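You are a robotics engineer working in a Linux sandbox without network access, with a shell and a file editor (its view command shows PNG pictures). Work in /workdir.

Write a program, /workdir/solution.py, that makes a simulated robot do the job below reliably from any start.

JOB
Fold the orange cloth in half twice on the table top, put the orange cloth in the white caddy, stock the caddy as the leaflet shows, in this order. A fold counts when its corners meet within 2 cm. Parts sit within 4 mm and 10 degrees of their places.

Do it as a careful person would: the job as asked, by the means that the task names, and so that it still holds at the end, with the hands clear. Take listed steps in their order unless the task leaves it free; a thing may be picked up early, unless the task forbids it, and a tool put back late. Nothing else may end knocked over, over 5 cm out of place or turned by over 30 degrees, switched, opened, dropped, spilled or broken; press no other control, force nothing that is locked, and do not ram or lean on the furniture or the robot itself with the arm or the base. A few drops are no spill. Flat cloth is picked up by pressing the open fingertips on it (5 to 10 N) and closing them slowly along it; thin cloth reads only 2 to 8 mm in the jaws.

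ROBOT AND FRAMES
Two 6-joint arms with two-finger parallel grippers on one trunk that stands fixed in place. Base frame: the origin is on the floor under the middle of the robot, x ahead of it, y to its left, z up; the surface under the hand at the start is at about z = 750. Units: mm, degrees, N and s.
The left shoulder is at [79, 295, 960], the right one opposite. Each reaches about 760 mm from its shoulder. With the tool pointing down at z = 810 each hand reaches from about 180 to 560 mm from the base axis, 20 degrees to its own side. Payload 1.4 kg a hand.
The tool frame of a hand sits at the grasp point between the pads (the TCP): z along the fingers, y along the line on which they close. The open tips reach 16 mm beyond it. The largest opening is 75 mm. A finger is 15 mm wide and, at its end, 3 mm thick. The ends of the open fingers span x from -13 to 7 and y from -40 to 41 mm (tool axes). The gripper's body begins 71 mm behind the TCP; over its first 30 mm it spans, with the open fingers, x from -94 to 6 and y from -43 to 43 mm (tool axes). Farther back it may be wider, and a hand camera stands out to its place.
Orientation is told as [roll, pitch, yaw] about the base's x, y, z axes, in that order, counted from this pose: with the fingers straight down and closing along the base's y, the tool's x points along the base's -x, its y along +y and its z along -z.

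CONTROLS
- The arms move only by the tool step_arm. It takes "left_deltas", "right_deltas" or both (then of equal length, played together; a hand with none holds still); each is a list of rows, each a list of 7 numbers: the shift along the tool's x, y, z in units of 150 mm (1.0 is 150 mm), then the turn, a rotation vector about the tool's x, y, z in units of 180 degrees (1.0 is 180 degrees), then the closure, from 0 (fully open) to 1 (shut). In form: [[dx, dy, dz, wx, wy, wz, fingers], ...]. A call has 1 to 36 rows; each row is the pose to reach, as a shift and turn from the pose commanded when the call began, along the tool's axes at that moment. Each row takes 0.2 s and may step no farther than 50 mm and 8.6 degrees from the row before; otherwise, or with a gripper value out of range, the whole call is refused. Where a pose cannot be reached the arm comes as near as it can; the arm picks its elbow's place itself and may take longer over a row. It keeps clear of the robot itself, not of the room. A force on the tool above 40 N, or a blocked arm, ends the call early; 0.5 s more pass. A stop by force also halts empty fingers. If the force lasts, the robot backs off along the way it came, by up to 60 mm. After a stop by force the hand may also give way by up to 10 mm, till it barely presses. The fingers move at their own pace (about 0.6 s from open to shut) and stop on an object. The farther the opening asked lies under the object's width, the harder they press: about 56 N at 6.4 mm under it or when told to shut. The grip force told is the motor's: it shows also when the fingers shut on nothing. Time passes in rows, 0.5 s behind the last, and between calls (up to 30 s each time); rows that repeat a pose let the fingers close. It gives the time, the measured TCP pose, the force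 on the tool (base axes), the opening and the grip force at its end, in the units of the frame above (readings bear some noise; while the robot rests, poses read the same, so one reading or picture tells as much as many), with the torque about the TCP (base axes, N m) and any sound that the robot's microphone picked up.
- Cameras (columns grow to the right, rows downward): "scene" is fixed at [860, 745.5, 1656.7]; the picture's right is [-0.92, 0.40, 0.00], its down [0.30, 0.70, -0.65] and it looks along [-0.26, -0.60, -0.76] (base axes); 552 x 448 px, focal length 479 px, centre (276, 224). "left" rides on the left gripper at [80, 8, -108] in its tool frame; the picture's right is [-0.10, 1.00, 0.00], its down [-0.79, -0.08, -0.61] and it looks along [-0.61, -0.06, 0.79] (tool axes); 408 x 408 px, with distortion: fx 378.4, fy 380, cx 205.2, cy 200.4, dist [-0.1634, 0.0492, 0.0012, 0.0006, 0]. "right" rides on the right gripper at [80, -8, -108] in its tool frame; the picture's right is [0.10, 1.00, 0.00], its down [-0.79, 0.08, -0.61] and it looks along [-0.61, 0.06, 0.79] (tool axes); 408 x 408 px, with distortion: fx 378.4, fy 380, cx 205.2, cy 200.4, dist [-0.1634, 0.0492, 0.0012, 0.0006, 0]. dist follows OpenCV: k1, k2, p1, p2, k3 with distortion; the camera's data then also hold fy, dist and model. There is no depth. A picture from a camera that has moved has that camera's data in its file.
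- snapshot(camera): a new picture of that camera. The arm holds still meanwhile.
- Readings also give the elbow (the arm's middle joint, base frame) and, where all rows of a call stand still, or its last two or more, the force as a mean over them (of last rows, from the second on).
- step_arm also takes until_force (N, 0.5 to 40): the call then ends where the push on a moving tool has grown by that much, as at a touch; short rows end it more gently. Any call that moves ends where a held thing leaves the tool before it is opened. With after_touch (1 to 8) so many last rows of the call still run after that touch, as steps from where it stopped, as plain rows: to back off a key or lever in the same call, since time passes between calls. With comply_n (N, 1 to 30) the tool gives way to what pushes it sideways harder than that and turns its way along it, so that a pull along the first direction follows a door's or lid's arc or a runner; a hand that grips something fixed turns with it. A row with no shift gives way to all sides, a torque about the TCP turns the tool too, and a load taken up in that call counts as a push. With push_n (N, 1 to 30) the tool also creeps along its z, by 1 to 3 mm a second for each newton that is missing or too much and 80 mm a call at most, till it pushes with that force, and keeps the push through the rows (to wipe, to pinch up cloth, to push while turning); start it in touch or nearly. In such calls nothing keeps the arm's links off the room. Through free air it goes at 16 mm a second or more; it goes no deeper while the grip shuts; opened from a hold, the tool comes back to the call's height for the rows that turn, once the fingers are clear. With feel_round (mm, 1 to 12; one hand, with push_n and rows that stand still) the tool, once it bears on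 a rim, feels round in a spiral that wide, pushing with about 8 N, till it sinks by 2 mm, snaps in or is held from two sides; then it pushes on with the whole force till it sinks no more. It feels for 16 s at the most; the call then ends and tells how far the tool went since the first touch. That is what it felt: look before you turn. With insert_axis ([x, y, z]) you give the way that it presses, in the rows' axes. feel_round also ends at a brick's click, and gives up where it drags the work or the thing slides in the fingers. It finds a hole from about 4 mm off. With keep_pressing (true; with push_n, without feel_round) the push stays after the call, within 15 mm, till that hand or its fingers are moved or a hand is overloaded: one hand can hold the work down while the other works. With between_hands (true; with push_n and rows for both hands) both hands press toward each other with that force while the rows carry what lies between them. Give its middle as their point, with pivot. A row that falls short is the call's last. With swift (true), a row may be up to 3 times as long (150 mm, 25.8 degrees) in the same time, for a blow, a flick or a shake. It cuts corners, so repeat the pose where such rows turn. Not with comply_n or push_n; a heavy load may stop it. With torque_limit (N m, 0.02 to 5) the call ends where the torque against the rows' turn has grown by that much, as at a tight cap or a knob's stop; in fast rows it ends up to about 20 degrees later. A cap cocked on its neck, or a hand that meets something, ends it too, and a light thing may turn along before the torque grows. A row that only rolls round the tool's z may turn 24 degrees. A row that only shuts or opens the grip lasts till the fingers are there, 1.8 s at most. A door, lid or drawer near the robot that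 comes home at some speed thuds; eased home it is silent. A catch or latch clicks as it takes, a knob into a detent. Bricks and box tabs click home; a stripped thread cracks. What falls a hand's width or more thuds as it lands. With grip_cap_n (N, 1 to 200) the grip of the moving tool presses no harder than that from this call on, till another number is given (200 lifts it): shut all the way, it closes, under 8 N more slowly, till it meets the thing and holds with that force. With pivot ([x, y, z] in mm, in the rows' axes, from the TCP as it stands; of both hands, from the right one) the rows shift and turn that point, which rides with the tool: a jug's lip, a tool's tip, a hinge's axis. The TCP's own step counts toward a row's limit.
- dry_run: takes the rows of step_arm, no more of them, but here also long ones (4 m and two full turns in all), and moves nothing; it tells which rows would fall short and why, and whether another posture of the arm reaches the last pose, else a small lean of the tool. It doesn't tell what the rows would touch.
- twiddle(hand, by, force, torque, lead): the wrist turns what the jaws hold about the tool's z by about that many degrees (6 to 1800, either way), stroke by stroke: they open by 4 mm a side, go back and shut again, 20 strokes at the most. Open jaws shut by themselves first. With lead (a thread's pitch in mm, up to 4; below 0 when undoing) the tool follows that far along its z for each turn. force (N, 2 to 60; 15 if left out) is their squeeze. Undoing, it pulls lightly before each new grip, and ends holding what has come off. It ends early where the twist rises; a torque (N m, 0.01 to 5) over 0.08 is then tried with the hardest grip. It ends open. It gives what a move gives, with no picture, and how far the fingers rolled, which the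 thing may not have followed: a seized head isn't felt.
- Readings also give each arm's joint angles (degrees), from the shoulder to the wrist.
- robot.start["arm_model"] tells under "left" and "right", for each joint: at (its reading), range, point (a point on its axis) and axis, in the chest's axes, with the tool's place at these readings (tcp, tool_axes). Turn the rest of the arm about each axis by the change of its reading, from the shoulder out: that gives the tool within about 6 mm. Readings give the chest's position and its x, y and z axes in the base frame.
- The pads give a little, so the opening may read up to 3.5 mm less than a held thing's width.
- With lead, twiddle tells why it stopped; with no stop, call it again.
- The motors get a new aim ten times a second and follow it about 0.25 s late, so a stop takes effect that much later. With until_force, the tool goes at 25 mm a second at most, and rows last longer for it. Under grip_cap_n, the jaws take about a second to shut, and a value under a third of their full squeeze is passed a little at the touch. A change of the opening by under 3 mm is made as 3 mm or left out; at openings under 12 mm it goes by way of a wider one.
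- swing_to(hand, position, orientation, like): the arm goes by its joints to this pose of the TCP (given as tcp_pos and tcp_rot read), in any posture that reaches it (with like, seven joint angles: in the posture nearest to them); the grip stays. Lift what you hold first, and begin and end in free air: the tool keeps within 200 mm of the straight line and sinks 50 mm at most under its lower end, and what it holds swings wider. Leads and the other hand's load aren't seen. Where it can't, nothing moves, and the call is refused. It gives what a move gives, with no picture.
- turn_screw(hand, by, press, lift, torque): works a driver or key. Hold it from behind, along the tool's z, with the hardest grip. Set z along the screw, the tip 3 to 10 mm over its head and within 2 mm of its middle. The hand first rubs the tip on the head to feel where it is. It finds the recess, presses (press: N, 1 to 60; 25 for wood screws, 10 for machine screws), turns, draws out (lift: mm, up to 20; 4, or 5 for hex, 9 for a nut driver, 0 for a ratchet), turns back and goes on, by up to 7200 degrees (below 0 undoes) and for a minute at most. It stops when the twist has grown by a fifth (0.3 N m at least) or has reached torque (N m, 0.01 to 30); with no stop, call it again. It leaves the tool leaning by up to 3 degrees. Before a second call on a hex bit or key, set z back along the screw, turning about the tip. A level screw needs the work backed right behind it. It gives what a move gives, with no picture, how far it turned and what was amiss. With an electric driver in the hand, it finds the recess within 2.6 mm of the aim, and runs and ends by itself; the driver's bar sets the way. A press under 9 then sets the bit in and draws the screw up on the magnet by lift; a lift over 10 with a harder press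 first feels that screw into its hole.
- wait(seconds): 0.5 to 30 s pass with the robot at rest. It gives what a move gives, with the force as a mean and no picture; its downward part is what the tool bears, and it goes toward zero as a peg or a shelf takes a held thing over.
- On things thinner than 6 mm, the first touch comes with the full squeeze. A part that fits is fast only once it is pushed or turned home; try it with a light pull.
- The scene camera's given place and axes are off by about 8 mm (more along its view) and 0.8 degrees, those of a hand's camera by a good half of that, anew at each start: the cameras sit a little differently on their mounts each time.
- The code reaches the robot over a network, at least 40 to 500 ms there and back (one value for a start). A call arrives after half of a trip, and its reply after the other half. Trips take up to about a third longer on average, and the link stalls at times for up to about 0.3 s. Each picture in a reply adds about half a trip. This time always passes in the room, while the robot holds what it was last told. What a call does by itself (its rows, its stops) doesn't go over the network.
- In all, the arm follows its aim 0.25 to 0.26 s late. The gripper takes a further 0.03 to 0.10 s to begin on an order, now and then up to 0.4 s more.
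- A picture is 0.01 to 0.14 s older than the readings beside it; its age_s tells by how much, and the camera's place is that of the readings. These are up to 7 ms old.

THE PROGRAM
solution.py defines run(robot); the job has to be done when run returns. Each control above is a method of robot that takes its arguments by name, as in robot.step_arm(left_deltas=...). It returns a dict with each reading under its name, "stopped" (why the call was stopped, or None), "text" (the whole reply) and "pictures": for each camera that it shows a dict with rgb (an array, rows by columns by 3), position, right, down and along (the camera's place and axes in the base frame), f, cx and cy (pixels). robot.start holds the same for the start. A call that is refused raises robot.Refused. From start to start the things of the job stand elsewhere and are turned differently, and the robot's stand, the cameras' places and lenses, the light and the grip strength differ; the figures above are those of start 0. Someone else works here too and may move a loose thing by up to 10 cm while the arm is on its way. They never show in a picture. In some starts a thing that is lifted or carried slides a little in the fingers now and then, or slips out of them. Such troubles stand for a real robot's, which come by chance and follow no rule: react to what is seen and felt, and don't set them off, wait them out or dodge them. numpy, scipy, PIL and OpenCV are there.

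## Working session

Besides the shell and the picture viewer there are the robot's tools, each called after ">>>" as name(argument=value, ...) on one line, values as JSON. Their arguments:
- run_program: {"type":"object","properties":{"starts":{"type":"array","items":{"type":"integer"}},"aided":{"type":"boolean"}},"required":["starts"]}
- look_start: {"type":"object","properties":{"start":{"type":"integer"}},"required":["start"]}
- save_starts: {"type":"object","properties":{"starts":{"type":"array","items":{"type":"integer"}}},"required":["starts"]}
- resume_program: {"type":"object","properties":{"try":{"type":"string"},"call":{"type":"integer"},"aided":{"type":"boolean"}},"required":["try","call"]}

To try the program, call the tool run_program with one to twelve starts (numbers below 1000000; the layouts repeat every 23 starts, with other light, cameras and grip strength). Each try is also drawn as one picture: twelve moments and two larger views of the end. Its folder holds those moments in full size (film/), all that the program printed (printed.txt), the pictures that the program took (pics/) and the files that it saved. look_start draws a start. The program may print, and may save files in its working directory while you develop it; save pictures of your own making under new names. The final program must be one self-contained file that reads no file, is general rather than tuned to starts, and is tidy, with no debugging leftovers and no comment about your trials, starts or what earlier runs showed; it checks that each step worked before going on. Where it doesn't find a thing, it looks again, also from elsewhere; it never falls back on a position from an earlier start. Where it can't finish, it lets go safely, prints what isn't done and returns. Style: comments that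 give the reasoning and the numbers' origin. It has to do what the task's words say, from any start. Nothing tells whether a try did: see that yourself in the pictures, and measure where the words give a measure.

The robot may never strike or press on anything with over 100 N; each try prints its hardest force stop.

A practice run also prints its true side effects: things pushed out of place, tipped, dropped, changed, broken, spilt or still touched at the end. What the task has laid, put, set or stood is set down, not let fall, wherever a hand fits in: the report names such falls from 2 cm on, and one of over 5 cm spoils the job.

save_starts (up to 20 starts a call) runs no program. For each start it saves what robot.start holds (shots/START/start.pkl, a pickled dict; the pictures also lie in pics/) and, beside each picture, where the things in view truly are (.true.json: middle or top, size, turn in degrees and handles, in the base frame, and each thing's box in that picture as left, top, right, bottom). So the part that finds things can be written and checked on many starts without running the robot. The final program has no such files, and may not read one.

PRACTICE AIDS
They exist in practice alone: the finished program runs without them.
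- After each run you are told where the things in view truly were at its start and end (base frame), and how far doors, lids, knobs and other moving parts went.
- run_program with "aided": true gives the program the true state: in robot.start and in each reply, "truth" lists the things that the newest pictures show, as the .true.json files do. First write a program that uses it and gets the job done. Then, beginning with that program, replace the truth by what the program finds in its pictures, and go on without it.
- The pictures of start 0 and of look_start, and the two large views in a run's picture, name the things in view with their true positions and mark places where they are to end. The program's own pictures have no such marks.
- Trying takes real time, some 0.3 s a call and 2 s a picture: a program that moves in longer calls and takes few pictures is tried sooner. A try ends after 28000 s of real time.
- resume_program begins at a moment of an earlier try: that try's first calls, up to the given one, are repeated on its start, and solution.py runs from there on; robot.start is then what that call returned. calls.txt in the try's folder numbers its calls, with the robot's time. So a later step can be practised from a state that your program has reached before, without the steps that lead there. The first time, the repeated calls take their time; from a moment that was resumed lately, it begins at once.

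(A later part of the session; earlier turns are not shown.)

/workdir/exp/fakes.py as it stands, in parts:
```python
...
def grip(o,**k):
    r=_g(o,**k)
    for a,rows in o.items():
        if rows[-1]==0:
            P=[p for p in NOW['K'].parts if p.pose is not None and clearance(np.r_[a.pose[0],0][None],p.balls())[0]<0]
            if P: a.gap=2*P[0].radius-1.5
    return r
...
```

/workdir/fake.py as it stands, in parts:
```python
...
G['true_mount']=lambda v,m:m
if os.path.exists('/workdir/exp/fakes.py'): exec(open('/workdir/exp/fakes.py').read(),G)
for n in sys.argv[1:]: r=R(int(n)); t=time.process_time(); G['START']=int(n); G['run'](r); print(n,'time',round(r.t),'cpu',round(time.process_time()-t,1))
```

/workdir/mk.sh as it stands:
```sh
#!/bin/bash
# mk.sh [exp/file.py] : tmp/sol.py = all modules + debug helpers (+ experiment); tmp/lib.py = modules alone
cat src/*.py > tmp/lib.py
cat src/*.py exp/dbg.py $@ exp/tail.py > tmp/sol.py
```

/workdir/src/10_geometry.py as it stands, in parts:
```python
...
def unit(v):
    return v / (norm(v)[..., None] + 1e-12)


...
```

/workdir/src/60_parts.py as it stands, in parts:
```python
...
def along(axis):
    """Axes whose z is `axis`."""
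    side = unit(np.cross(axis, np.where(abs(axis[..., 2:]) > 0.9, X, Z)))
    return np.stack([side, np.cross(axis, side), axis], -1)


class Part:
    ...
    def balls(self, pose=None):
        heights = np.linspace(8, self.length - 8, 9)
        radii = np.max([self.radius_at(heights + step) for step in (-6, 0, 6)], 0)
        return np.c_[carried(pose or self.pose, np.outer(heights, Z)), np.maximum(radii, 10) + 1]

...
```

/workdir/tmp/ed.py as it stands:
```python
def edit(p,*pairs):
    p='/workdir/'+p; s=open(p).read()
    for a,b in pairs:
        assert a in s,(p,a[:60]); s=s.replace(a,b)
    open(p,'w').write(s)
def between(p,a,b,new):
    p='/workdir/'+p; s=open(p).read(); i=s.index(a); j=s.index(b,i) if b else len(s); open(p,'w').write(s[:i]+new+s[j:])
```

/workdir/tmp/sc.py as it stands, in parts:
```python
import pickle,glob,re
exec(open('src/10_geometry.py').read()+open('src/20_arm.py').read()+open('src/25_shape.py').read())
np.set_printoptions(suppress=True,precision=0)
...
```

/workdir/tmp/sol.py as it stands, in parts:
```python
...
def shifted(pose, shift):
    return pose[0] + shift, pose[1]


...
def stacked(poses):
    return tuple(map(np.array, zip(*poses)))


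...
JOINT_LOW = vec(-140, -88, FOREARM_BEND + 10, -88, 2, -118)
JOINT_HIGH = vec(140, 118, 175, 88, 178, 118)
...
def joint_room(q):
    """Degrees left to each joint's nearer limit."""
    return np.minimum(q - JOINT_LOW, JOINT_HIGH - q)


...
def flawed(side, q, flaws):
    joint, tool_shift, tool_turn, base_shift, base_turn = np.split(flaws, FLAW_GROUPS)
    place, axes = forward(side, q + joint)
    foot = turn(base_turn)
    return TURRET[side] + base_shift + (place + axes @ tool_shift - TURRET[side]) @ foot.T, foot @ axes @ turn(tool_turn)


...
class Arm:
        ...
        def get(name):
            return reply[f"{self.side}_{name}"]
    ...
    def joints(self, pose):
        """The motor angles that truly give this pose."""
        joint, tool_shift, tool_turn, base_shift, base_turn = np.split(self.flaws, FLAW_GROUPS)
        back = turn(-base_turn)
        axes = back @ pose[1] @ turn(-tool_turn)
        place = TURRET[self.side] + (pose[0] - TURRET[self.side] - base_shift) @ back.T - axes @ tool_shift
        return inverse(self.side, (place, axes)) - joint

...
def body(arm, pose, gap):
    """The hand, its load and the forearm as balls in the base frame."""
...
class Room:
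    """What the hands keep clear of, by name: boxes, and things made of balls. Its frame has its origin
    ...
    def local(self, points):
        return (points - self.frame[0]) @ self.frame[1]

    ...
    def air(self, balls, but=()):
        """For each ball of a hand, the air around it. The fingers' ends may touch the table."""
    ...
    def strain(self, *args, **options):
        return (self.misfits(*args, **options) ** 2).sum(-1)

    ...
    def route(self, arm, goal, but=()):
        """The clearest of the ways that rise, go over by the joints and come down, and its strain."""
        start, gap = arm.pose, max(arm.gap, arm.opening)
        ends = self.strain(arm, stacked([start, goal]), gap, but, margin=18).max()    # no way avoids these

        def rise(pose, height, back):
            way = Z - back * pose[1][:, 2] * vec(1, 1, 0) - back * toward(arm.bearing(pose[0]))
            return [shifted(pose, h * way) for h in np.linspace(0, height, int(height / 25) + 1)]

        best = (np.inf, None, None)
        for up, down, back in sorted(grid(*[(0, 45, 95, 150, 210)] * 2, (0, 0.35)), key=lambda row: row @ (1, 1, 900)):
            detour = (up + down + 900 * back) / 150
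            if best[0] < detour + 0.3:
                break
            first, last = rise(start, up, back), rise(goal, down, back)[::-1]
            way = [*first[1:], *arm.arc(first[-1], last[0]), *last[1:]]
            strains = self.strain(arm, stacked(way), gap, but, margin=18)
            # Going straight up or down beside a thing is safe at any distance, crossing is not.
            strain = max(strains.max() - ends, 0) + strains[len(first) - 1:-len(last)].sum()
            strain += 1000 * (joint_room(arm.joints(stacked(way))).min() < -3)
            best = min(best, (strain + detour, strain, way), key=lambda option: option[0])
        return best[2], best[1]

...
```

```bash
cd /workdir; grep -h " grip \[" runs/025_*/log.txt | sed 's/.*grip \[/[/' | grep ", 0, " | sort | uniq -c | head -30; python fake.py 13 >/dev/null; grep -B14 -A14 -m1 TROUBLE tmp/fk/log.txt | cut -c1-170;  python fake.py 7 >/dev/null; grep -m40 "##\|grip" tmp/fk/log.txt | cut -c1-170 | head -24
```

```text
      1 [('l', 0, 11.6)] {'grip_cap_n': 35} 
      2 [('l', 0, 29.2)] {'grip_cap_n': 35} 
      3 [('l', 0, 29.6)] {'grip_cap_n': 35} 
      1 [('l', 0, 29.8)] {'grip_cap_n': 35} 
      1 [('l', 0, 29.9)] {'grip_cap_n': 35} 
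      2 [('l', 0, 3.3)] {'grip_cap_n': 200} 
      3 [('l', 0, 3.5)] {'grip_cap_n': 200} 
      2 [('l', 0, 3.6)] {'grip_cap_n': 200} 
      4 [('l', 0, 3.7)] {'grip_cap_n': 200} 
      1 [('l', 0, 3.8)] {'grip_cap_n': 200} 
      2 [('l', 0, 30.0)] {'grip_cap_n': 35} 
      1 [('l', 0, 30.2)] {'grip_cap_n': 35} 
      1 [('l', 0, 34.3)] {'grip_cap_n': 35} 
      2 [('l', 0, 34.4)] {'grip_cap_n': 35} 
      1 [('l', 0, 34.5)] {'grip_cap_n': 35} 
      1 [('l', 0, 34.8)] {'grip_cap_n': 35} 
      1 [('l', 0, 35.2)] {'grip_cap_n': 35} 
      1 [('l', 0, 44.2)] {'grip_cap_n': 15} 
      1 [('r', 0, 29.2)] {'grip_cap_n': 35} 
      1 [('r', 0, 29.3)] {'grip_cap_n': 35} 
      1 [('r', 0, 29.4)] {'grip_cap_n': 35} 
      2 [('r', 0, 29.6)] {'grip_cap_n': 35} 
      1 [('r', 0, 29.7)] {'grip_cap_n': 35} 
      2 [('r', 0, 34.4)] {'grip_cap_n': 35} 
      3 [('r', 0, 34.6)] {'grip_cap_n': 35} 
      1 [('r', 0, 34.8)] {'grip_cap_n': 35} 
      1 [('r', 0, 41.0)] {'grip_cap_n': 35} stopped in row 1 (right hand): the force on the tool passed its limit at 40 N (the readings are from after the stop); the commanded pose is now the measured one
      1 [('r', 0, 41.9)] {'grip_cap_n': 35} stopped in row 1 (right hand): the force on the tool passed its limit at 40 N (the readings are from after the stop); the commanded pose is now the measured one
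      1 [('r', 0, 44.4)] {'grip_cap_n': 15} 
      1 [('r', 0, 47.4)] {'grip_cap_n': 35} stopped in row 1 (right hand): the force on the tool passed its limit at 40 N (the readings are from after the stop); the commanded pose is now the measured one
  82.5 c41   go l 37 [178. 241.  11.] e [ 1.1 -1.1 -0. ] [-0.3  0.  -0.9] F [-0.9 -0.1 -0.1] gap 3  
  83.6 c42   go l 2 [178.  240.9  11.5] e [-0.2  0.   0.5] [ 0.1 -0.1  0. ] F [-0.9 -0.1 -0.1] gap 3  
  84.7 c43   grip [('l', 24, np.float64(24.000000000000004))]  
  86.4 c44   go l 5 [177.3 243.3  78.8] e [2.2 0.6 7.2] [ 0.2 -0.6 -0. ] F [-0.9 -0.1 -0.1] gap 24.000000000000004  
  86.4 c44 vantage True 0.05s
  86.4 c44 route (16, np.float64(0.0)) 0.00s
  89.9 c45   go l 14 [217.8 -12.7 310.1] e [-2.8 -0.4 -1.1] [ 0.2  0.4 -0.6] F [-0.9 -0.1 -0.1] gap 75.0  
  90.2 c46 PIC 6 left locate
  90.2 c46 ## locate [299.8 139.1 -90.8] 0.1s
  90.2 c46 ## plan spray ('left', 13, array([-3.,  0., 57.]), array([398.9, 233.4,   4. ])) 0.1s
  90.2 c46 route (26, np.float64(0.0)) 0.00s
  93.9 c47   go l 15 [568.5 130.6 134.3] e [ 2.2 -1.5 -1.3] [-0.1 -0.2  0. ] F [-0.9 -0.1 -0.1] gap 75.0  
  94.2 c48 PIC 7 left stock
  94.2 c48 ## check spray 0.6 [567. 150.   2.] [ 0.  0. -4.] 0.0s
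  94.2 c48 TROUBLE Traceback (most recent call last):
  File "/workdir/tmp/sol.py", line 1940, in attempt
    try: return f(part)
                ~^^^^^^
  File "/workdir/tmp/sol.py", line 1857, in stock
    kit.take(part, [(self.seat(part), np.eye(3))], (GRIP_HEIGHTS[part.name],))
    ~~~~~~~~^^^^^^^^^^^^^^^^^^^^^^^^^^^^^^^^^^^^^^^^^^^^^^^^^^^^^^^^^^^^^^^^^^
  File "/workdir/tmp/sol.py", line 1477, in take
    if not arm.move(backed(grasp, way_in - 10), backed(grasp, 18), speed=110, opening=self.opening(part)):
           ~~~~~~~~^^^^^^^^^^^^^^^^^^^^^^^^^^^^^^^^^^^^^^^^^^^^^^^^^^^^^^^^^^^^^^^^^^^^^^^^^^^^^^^^^^^^^^
  File "/workdir/tmp/sol.py", line 290, in move
    return glide({self: poses}, speed, free, **options)
  File "/workdir/tmp/sol.py", line 365, in glide
    return drive(dict(zip(ways, sample([[arm.pose, *way] for arm, way in ways.items()], speed))), free, **options)
  File "/workdir/tmp/sol.py", line 1886, in drive
  12.2 c6 ## parts (array([579.8,  89.4,  15.5]), array([-0.7, -0.7,  0. ])) (array([519. , 131.8,   6. ]), array([0., 0., 1.])) (array([520.4,  66.8,   6. ]), array([0.,
  12.2 c6 ## plan spray None 0.1s
  12.2 c6 ## plan spray None 0.0s
  12.2 c6 ## plan spray None 0.0s
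  12.2 c6 ## plan spray ('left', 55, array([-1., -6., 58.]), array([640., 100.,   3.])) 0.2s
  12.2 c6 ## plan spray ('left', 55, array([-0., -7., 58.]), array([640., 100.,   3.])) 0.4s
  12.2 c6 ## plan spray None 0.2s
  12.2 c6 ## plan spray None 0.3s
  12.2 c6 ## plan spray ('right', -40, array([-1., -5., 59.]), array([640., 100.,   3.])) 0.5s
  12.2 c6 ## plan spray ('right', -50, array([-1., -6., 46.]), array([640., 100.,   3.])) 0.4s
  12.2 c6 ## plan spray ('left', 65, array([ 1., -7., 44.]), array([640., 100.,   3.])) 0.4s
  12.2 c6 ## plan spray None 0.2s
  12.2 c6 ## plan spray None 0.1s
  12.2 c6 ## plan spray None 0.0s
  12.2 c6 ## plan spray ('left', 90, array([-1., -8., 14.]), array([386. , 145. ,  17.5])) 0.2s
  12.2 c6 ## plan spray ('left', 90, array([-1., -8., 14.]), array([386. , 145. ,  17.5])) 0.2s
  22.1 c9 ## check spray 0.6 [579.8  89.4  17.5] [0. 0. 2.] 0.0s
  27.1 c13   grip [('l', 0, 3)] {'grip_cap_n': 40} 
  41.4 c18   grip [('l', np.float64(43.0), np.float64(43.0))]  
  44.5 c21 ## check spray 0.6 [386.4 144.5  17.5] [0. 0. 0.] 0.0s
  44.5 c21 ## plan spray ('left', 55, array([-1., -6., 58.]), array([640., 100.,   3.])) 0.2s
  46.9 c23 ## check spray 0.6 [386.4 144.5  17.5] [0. 0. 0.] 0.0s
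  51.9 c27   grip [('l', 0, 3)] {'grip_cap_n': 40} 
  53.0 c28   grip [('l', np.float64(49.0), np.float64(49.0))]  
```

```bash
cd /workdir; cat > tmp/e.py <<'E'
from ed import *
edit('src/60_parts.py',("side = unit(np.cross(axis, np.where(abs(axis[..., 2:]) > 0.9, X, Z)))","side = unit(np.cross(np.where(abs(axis[..., 2:]) > 0.9, Y, -Z), axis))"))
edit('exp/fakes.py',("p.balls())[0]<0]","p.balls())[0]<6]"))
E
cd tmp; python e.py; cd ..; ./mk.sh exp/s1.py; python fake.py 0 7 9 13 11; grep -v "plan spray None\|^  File\|^    " tmp/fk/log.txt | cut -c1-170 | sed -n 12,50p
```

```text
found 13 drawn 62 spr 90 ref 119 wat 148 fun 180 bru 205 back 225 [ 0.6  0.6 -0.1]
0 time 228 cpu 2.4
found 12 up 70 drawn 114 spr 144 ref 168 wat 192 fun 216 bru 242 back 261 [ 0.7  0.7 -0.1]
7 time 265 cpu 6.3
found 14 up 69 drawn 114 spr 139 ref 166 wat 195 fun 221 bru 248 back 274 [-0.5 -0.9  0.1]
9 time 278 cpu 8.3
found 14 up 42 drawn 90 spr 115 ref 138 wat 163 fun 186 bru 211 back 234 [-1.6 -1.3  0.2]
13 time 236 cpu 3.4
found 14 [cramped] [the right hand has no clear way] [the right hand has no clear way] [the right hand has no clear way] CRASH Trouble('gave up')
11 time 150 cpu 28.5
  17.7 c7 route (13, np.float64(0.0)) 0.00s
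  20.8 c8   go l 12 [258.2  75.7  36.4] e [ 5.1 -2.9 -3.6] [ 0.5 -0.7  0.6] F [ 0.2 -0.2 -0.3] gap 3  
  22.9 c9   go l 7 [267.9  50.7 -17.8] e [-10.7   5.4 -10.6] [ 0.3  2.4 -0.5] F [ 0.2 -0.2 -0.3] gap 3  
  24.6 c10   go l 5 [262.7   0.9  -1.7] e [0.3 1.5 3.4] [-0.6 -0.7 -0.5] F [ 0.2 -0.2 -0.3] gap 3  
  26.1 c11   go l 4 [261.9   4.9  67.7] e [ 3.2 -2.4  9.3] [ 0.2 -0.9  0.5] F [ 0.2 -0.2 -0.3] gap 3  
  26.1 c11 route (4, np.float64(0.0)) 0.00s
  27.6 c12   go l 4 [262.2  76.3  32.8] e [-3.8  0.9 -7.1] [0.6 1.4 0.1] F [ 0.2 -0.2 -0.3] gap 3  
  29.7 c13   go l 7 [266.7  63.6 -17.1] e [-7.9  4.2 -9.5] [ 0.1  1.7 -0.7] F [ 0.2 -0.2 -0.3] gap 3  
  31.6 c14   go l 6 [263.4  -0.8  -4.5] e [-1.2  2.1  0.6] [-0.5 -0.3 -0.6] F [ 0.2 -0.2 -0.3] gap 3  
  33.1 c15   go l 4 [262.3   1.5  60.1] e [ 2.2 -0.7  4.6] [-0.1 -0.6  0.1] F [ 0.2 -0.2 -0.3] gap 3  
  33.1 c15 route (5, np.float64(0.0)) 0.00s
  34.6 c16   go l 4 [261.3  87.7  33.9] e [-2.3  0.7 -6. ] [0.3 0.9 0. ] F [ 0.2 -0.2 -0.3] gap 3  
  36.7 c17   go l 7 [266.9  74.8 -16.4] e [-7.3  3.  -8.4] [ 0.4  1.4 -0.2] F [ 0.2 -0.2 -0.3] gap 3  
  38.8 c18   go l 7 [263.9  -1.6  -5.9] e [-2.1  2.3 -0.9] [-0.4 -0.  -0.6] F [ 0.2 -0.2 -0.3] gap 3  
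  40.3 c19   go l 4 [263.2  -0.4  56.6] e [ 1.2 -0.3  2.6] [-0.1 -0.4  0. ] F [ 0.2 -0.2 -0.3] gap 3  
  40.3 c19 ## wall_grip left [106.3 -94.8  25.9] 30 0.3s
  40.3 c19 route (11, np.float64(0.0)) 0.00s
  43.4 c20   go l 12 [98.  70.9 60.2] e [-1.4  4.5 -5.8] [0.1 0.7 0.5] F [ 0.2 -0.2 -0.3] gap 75.0  
  43.7 c21 PIC 2 left bring
  45.2 c22   go l 4 [103.7  72.4  23.3] e [-4.4 -0.6 -9.6] [ 0.   0.9 -0.2] F [ 0.2 -0.2 -0.3] gap 26.0  
  46.7 c23   go l 4 [99.5 71.8  5.7] e [-2.   2.8 -5.2] [0.1 0.4 0.3] F [ 0.2 -0.2 -0.3] gap 26.0  
  47.8 c24   grip [('l', 0, 3)] {'grip_cap_n': 200} 
  54.7 c25   go l 31 [172.2  42.4  10.7] e [ 0.6 -2.7 -0.3] [-0.3 -0.1 -1.2] F [ 0.2 -0.2 -0.3] gap 3  
  55.8 c26   go l 2 [171.   41.5  11.5] e [0.1 1.4 0.7] [ 0.  -0.2  0.2] F [ 0.2 -0.2 -0.3] gap 3  
  56.9 c27   grip [('l', 24, np.float64(24.000000000000004))]  
  58.6 c28   go l 5 [170.4  44.1  77.7] e [ 2.1 -1.4  6.2] [-0.  -0.6 -0.2] F [ 0.2 -0.2 -0.3] gap 24.000000000000004  
  58.6 c28 vantage True 0.05s
  58.6 c28 route (11, np.float64(0.0)) 0.00s
  61.3 c29   go l 10 [427.4 -38.6 279.2] e [-1.   0.5  3.3] [-0.3 -0.3 -0.1] F [ 0.2 -0.2 -0.3] gap 75.0  
  61.6 c30 PIC 3 left locate
  61.6 c30 ## locate [296.  139.4 -91. ] 0.1s
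  61.6 c30 ## plan spray ('right', 13, array([-3.,  0., 57.]), array([395.4, 233.3,   4. ])) 0.1s
  61.6 c30 route (21, np.float64(0.0)) 0.00s
  61.6 c30 route (20, np.float64(0.0)) 0.00s
  64.5 c31   go l 11 [ 211.9 -310.2  233.9] e [ 0.1 -0.5 -0.5] [ 0.1 -0.6 -0.8] F [ 0.2 -0.2 -0.3] gap 75.0  
  64.5 c31 route (21, np.float64(0.0)) 0.00s
  68.4 c32   go r 16 [464.   31.  134.7] e [ 3.1  3.2 -1. ] [ 0.2 -0.8 -0.7] F [ 0.1 -0.6 -0.2] gap 75.0  
  68.7 c33 PIC 4 right stock
  68.7 c33 ## check spray 0.6 [453.3  46.3   2. ] [ 0.  0. -4.] 0.0s
```

```bash
cd /workdir; grep -v "plan [a-z ]* None\|^    " tmp/fk/log.txt | grep "##\|CRAMP\|TROUB\|route\|File" | cut -c1-250 | sed -n '1p;16,44p'
```

```text
   5.0 c2 route (17, np.float64(0.0)) 0.00s
  68.7 c33 ## check spray 0.6 [453.3  46.3   2. ] [ 0.  0. -4.] 0.0s
  76.0 c38 route (8, np.float64(0.1)) 0.00s
  78.6 c40 ## in_hand True [11.3 -0.  61.6] -167.0 [395.5 234.6  70.2] 0.0s
  80.6 c42 ## in_hand True [11.3 -0.  61.6] -167.0 [392.5 233.2  49.2] 0.0s
  90.3 c49 ## sits spray True 0.0s
  90.3 c49 ## plan refill bottle ('right', 0, array([-2.,  2., 57.]), array([394.5, 184.3,   4. ])) 0.1s
  90.3 c49 route (12, np.float64(0.0)) 0.00s
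  93.3 c51 ## check refill bottle 0.6 [483.7 129.    2. ] [ 0.  0. -4.] 0.0s
 100.2 c56 route (40, np.float64(0.4)) 0.02s
 107.6 c58 ## in_hand True [-1.1 -0.  62.4] -179.9 [395.4 183.8  68.4] 0.0s
 109.4 c60 ## in_hand True [-1.1 -0.  62.4] -179.9 [394.1 186.   47.4] 0.0s
 118.7 c67 ## sits refill bottle True 0.0s
 118.7 c67 ## plan water bottle ('right', 0, array([-3.,  0., 57.]), array([393.6, 133.4,   4. ])) 0.2s
 118.7 c67 route (29, np.float64(0.4)) 0.01s
 124.3 c69 ## check water bottle 0.6 [529.6  87.3   2. ] [ 0.  0. -4.] 0.0s
 131.2 c74 route (31, np.float64(2.1)) 0.11s
 137.2 c76 ## in_hand True [-0.4  0.  61.9] -179.6 [394.5 133.3  68.3] 0.0s
 139.0 c78 ## in_hand True [-0.4  0.  61.9] -179.6 [393.2 134.   46.9] 0.0s
 148.1 c85 ## sits water bottle True 0.0s
 148.1 c85 ## plan funnel ('left', 13, array([-3.,  0., 61.]), array([392.6,  77.5,   4. ])) 0.2s
 148.1 c85 route (21, np.float64(0.0)) 0.01s
 148.1 c85 route (20, np.float64(0.2)) 0.01s
 154.0 c86 route (21, np.float64(0.0)) 0.01s
 158.8 c88 ## check funnel 0.6 [498.5 197.6   2. ] [ 0.  0. -4.] 0.0s
 165.3 c93 route (20, np.float64(0.0)) 0.09s
 169.5 c95 ## in_hand True [14.6  0.  67.6] -166.7 [397.  76.  66.] 0.0s
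 171.3 c97 ## in_hand True [14.6  0.  67.6] -166.7 [391.6  75.3  41.2] 0.0s
 180.2 c104 ## sits funnel True 0.0s
 180.2 c104 ## plan brush ('left', 13, array([ 0.,  3., 61.]), array([391.9,  33.6,   4. ])) 0.2s
```

```bash
cd /workdir; python fake.py 11; grep -v "plan [a-z ]* None\|^    " tmp/fk/log.txt | grep "##\|CRAMP\|TROUB\|route\|File\|go" | cut -c1-330 | sed -n '5,34p'
```

```text
found 14 [cramped] [the right hand has no clear way] [the right hand has no clear way] [the right hand has no clear way] CRASH Trouble('gave up')
11 time 150 cpu 27.7
  14.0 c6 ## parts (array([601.7,  91.5,  15.5]), array([-0.7, -0.7,  0. ])) (array([499.2, 133.2,   6. ]), array([0., 0., 1.])) (array([531. ,  63.2,   6. ]), array([0., 0., 1.])) (array([449.7,  69.6,   6. ]), array([0., 0., 1.])) (array([568.5, 203.9,   6. ]), array([0., 0., 1.]))
  14.0 c6 ## plan spray ('left', 55, array([-0., -7., 58.]), array([670., 180.,   3.])) 0.3s
  14.0 c6 ## plan spray ('right', -55, array([-1., -6., 46.]), array([670., 180.,   3.])) 0.4s
  14.0 c6 ## plan spray ('right', -40, array([-1., -5., 59.]), array([670., 180.,   3.])) 0.7s
  14.0 c6 ## plan spray ('right', -60, array([ 1., -7., 45.]), array([670., 180.,   3.])) 0.3s
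  14.0 c6 ## plan spray ('right', -65, array([-1., -7., 44.]), array([670., 180.,   3.])) 0.3s
  14.0 c6 ## plan spray ('left', 60, array([ 1., -7., 45.]), array([670., 180.,   3.])) 0.4s
  14.0 c6 ## plan spray ('right', -40, array([ 1., -5., 47.]), array([670., 180.,   3.])) 0.5s
  14.0 c6 ## plan spray ('right', -55, array([ 1., -6., 58.]), array([670., 180.,   3.])) 0.4s
  14.0 c6 ## plan spray ('right', -55, array([ 1., -6., 58.]), array([670., 100.,   3.])) 0.5s
  14.0 c6 ## plan spray ('right', -50, array([-0., -6., 46.]), array([640., 100.,   3.])) 0.4s
  14.0 c6 CRAMPED no hand can take the lying spray
  14.0 c6 ## plan water bottle ('right', 13, array([-3.,  0., 56.]), array([670., 180.,   3.])) 0.2s
  14.0 c6 ## plan water bottle ('right', 13, array([-3.,  0., 56.]), array([670., 180.,   3.])) 0.2s
  14.0 c6 route (8, np.float64(0.0)) 0.00s
  15.9 c7   go r 6 [544.7  52.9 103.6] e [-1.1 -2.  -5.7] [-1.   0.2 -0.7] F [0.3 0.  1.1] gap 75.0  
  16.2 c8 ## check water bottle 0.6 [531.   63.2   2. ] [ 0.  0. -4.] 0.0s
  17.7 c9   go r 4 [538.3  61.5  55.7] e [-0.9 -3.7 -4.1] [-0.5  0.7  0.4] F [0.3 0.  1.1] gap 54.0  
  19.2 c10   go r 4 [533.   63.2  39.9] e [-0.1 -1.2 -2.3] [-0.5 -0.1 -0.7] F [0.3 0.  1.1] gap 54.0  
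  20.3 c11   go r 2 [528.6  62.2  47.6] e [2.2 2.3 5.4] [ 0.6 -0.2  0.3] F [0.3 0.  1.1] gap 54.0  
  23.5 c13   go r 6 [525.8  61.8  98. ] e [1.6 2.2 5.3] [ 0.2 -0.5 -0.1] F [0.3 0.  1.1] gap 3  
  23.5 c13 route (15, np.float64(0.0)) 0.01s
  26.0 c14   go r 9 [669.7 179.3  81.8] e [-1.   0.1 -1.8] [0.1 0.5 0.2] F [0.3 0.  1.1] gap 3  
  27.1 c15   go r 2 [670.4 179.5  68.9] e [-1.4 -0.4 -1.7] [-0.4  0.5 -0.3] F [0.3 0.  1.1] gap 3  
  27.4 c16 ## in_hand True [13.4  0.  60.2] -166.8 [671.9 179.3  23.3] 0.0s
  29.7 c17   go r 8 [669.6 179.4  39.5] e [-0.9  0.1 -1.1] [0.2 0.3 0.3] F [0.3 0.  1.1] gap 3  
  30.8 c18   go r 2 [669.2 180.   40.3] e [ 0.6 -0.1  0.8] [-0.2 -0.2 -0.2] F [0.3 0.  1.1] gap 3  
  33.6 c20   go r 5 [674.1 180.7  79.3] e [3.3 0.7 4.9] [ 0.4 -0.6  0.3] F [0.3 0.  1.1] gap 48.0  
  34.7 c21   go r 2 [682.7 180.3 101.2] e [ 1.4 -1.7  3.2] [-0.4 -0.4  0. ] F [0.3 0.  1.1] gap 68.0  
  35.0 c22 ## check water bottle 0.6 [670.3 179.7   2. ] [0. 0. 0.] 0.0s
```

```bash
cd /workdir; grep -v "plan [a-z ]* None\|^    " tmp/fk/log.txt | grep "##\|CRAMP\|TROUB\|route\|File\|go" | cut -c1-200 | sed -n '35,200p' | grep -B14 -A8 -m1 TROUB
```

```text
  51.9 c31   go r 8 [337.4 146.4   1.9] e [-2.8 -0.7 -6.2] [-0.6  0.3  0.5] F [0.3 0.  1.1] gap 3  
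  53.0 c32   go r 2 [335.5 146.6   6. ] e [1.4 1.1 4. ] [ 0.4 -0.2 -0.3] F [0.3 0.  1.1] gap 3  
  55.8 c34   go r 5 [336.1 153.6  44.9] e [ 1.6 -0.7  4.4] [-0.1 -0.5  0.2] F [0.3 0.  1.1] gap 43.0  
  56.9 c35   go r 2 [337.2 156.   74.1] e [0.2 0.6 3.9] [ 0.4 -0.1  0.1] F [0.3 0.  1.1] gap 63.0  
  57.2 c36 ## check spray 0.6 [345.6 184.8  17.5] [0. 0. 0.] 0.0s
  57.2 c36 ## plan spray ('right', -55, array([-1., -6., 58.]), array([640., 140.,   3.])) 0.5s
  57.2 c36 route (9, np.float64(0.0)) 0.00s
  59.7 c37   go r 9 [332.8  97.7  61.6] e [-2.6 -1.1 -1. ] [-0.6 -0.1 -0.1] F [0.3 0.  1.1] gap 75.0  
  60.0 c38 ## check spray 0.6 [345.6 184.8  17.5] [0. 0. 0.] 0.0s
  61.5 c39   go r 4 [333.4 127.4  17.6] e [-0.6 -2.3 -6.9] [-0.6  0.2  0.1] F [0.3 0.  1.1] gap 49.0  
  62.6 c40   go r 2 [333.1 136.4   4.9] e [-1.2 -0.8 -5. ] [-0.1  0.4  0.1] F [0.3 0.  1.1] gap 49.0  
  63.7 c41   go r 2 [328.3 137.3  16.6] e [2.6 1.9 6.7] [ 0.2 -1.  -0.3] F [0.3 0.  1.1] gap 49.0  
  66.9 c43   go r 6 [327.1 136.6  65.3] e [0.3 1.3 3.7] [0.5 0.  0. ] F [0.3 0.  1.1] gap 3  
  66.9 c43 route (32, np.float64(425.9)) 0.22s
  66.9 c43 TROUBLE Traceback (most recent call last):
  File "/workdir/tmp/sol.py", line 1940, in attempt
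  File "/workdir/tmp/sol.py", line 1593, in stand_up
  File "/workdir/tmp/sol.py", line 1637, in set_down
  File "/workdir/tmp/sol.py", line 538, in travel
  68.0 c44 route (19, np.float64(0.0)) 0.00s
  72.7 c45   go r 20 [668.3  49.8 207.8] e [-1.8 -2.3 -0.9] [-0.4  0.4  0.4] F [0.3 0.  1.1] gap 75.0  
  73.0 c46 route (18, np.float64(0.0)) 0.00s
  75.7 c47   go r 10 [680.2 174.2 208.9] e [2.9 0.5 2.3] [ 0.2 -1.   0.1] F [0.3 0.  1.1] gap 75.0  
```

```bash
cd /workdir; cp exp/fakes.py /tmp/fakes0.py; cat >> exp/fakes.py <<'E'
_r=Room.route
def _route(s,arm,goal,but=()):
    w,st=_r(s,arm,goal,but)
    if st>300 and not NOW.get('once'):
        NOW['once']=1; print()
        for p in w[::2]:
            b=body(arm,p,max(arm.gap,arm.opening)); print(s.local(p[0]),arm.joints(p).round(),round(s.strain(arm,p,max(arm.gap,arm.opening),but,18)),{n:round(s.air(b,[m for m in [*s.things,*s.boxes] if m!=n]+[]).min()) for n in [*s.boxes] if n in('table','behind','holder','beam')} if 0 else '',s.air(b).argmin(),round(s.air(b).min()))
    return w,st
Room.route=_route
E
python fake.py 11; cp /tmp/fakes0.py exp/fakes.py
```

```text
found 14 [cramped] 
[338.4 120.6 111. ] [ 46.  53.  57.  71. 126. 109.] 0  60 86
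[360.2 104.6 174.4] [ 48.  46.  55.  82. 126. 112.] 0  0 100
[382.4  95.8 161.1] [ 49.  45.  59.  82. 126. 102.] 0  64 75
[405.8  88.8 150.3] [ 50.  44.  63.  81. 125.  92.] 0  64 51
[429.9  83.7 141.7] [ 50.  43.  68.  81. 125.  83.] 0  64 34
[454.2  80.3 135.5] [ 51.  42.  72.  81. 125.  73.] 0  62 27
[478.1  78.7 131.3] [ 52.  42.  76.  81. 124.  63.] 0  60 17
[501.3  78.8 129.1] [ 53.  41.  80.  81. 124.  53.] 57  59 1
[523.4  80.3 128.4] [ 54.  40.  84.  81. 123.  44.] 90  59 -6
[544.3  83.  129.1] [ 55.  39.  89.  80. 123.  34.] 21  59 5
[563.6  86.9 130.7] [ 56.  38.  93.  80. 123.  24.] 0  59 21
[581.5  91.6 132.8] [ 57.  38.  97.  80. 122.  14.] 0  59 39
[597.8  96.8 135.2] [ 58.  37. 101.  80. 122.   4.] 0  31 46
[612.9 102.5 137.5] [ 59.  36. 105.  80. 121.  -5.] 0  42 47
[626.8 108.4 139.5] [ 59.  35. 110.  80. 121. -15.] 0  42 26
[640.  114.3 141. ] [ 60.  34. 114.  80. 121. -25.] 8  42 10
[the right hand has no clear way] [the right hand has no clear way] [the right hand has no clear way] CRASH Trouble('gave up')
11 time 150 cpu 26.0
```

```bash
cd /workdir; cat > tmp/e.py <<'E'
from ed import *
edit('src/25_shape.py',("""            return [shifted(pose, h * way) for h in np.linspace(0, height, int(height / 25) + 1)]
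""","""            q = arm.joints(shifted(pose, np.outer(np.linspace(0, height, int(height / 25) + 1), way)))
            # Where a joint would come near its limit, the hand leans instead.
            q = np.clip(q, np.minimum(JOINT_LOW + 6, q[0]), np.maximum(JOINT_HIGH - 6, q[0]))
            return list(zip(*flawed(arm.side, q, arm.flaws)))
"""),("""            strain += 1000 * (joint_room(arm.joints(stacked(way))).min() < -3)
""",""))
E
cd tmp; python e.py; cd ..; ./mk.sh exp/s1.py; python fake.py 11 10 14 15 21 6 16 5; cp tmp/sol.py solution.py
```

```text
found 14 [cramped] up 83 drawn 132 spr 159 ref 183 wat 212 fun 243 bru 274 back 301 [-0.9 -0.   0.1]
11 time 304 cpu 15.2
found 13 up 45 up 96 drawn 142 spr 167 ref 196 wat 227 fun 255 bru 286 back 307 [ 0.8  0.5 -0.1]
10 time 310 cpu 8.7
found 13 up 38 up 92 drawn 137 spr 166 ref 191 wat 221 fun 247 bru 273 back 299 [-0.6 -0.7  0.1]
14 time 302 cpu 8.2
found 14 up 40 [the right arm cannot reach [ 248. -325.  854.]] up 94 up 147 drawn 193 spr 218 ref 242 wat 271 fun 296 bru 322 back 349 [-0.5 -0.9  0.1]
15 time 353 cpu 13.0
found 14 up 41 drawn 90 spr 115 ref 140 wat 163 fun 184 bru 208 back 231 [-1.5 -1.3  0.2]
21 time 233 cpu 2.7
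found 13 up 40 drawn 87 spr 112 ref 133 wat 156 fun 179 bru 204 back 227 [ 0.8  1.6 -0. ]
6 time 229 cpu 3.0
found 15 up 44 drawn 93 spr 118 ref 142 wat 169 fun 195 bru 229 back 255 [-0.8 -0.  -0. ]
16 time 259 cpu 3.0
found 12 up 42 drawn 86 spr 113 ref 138 wat 162 fun 187 bru 212 back 232 [ 0.7  0.7 -0.1]
5 time 235 cpu 3.3
```

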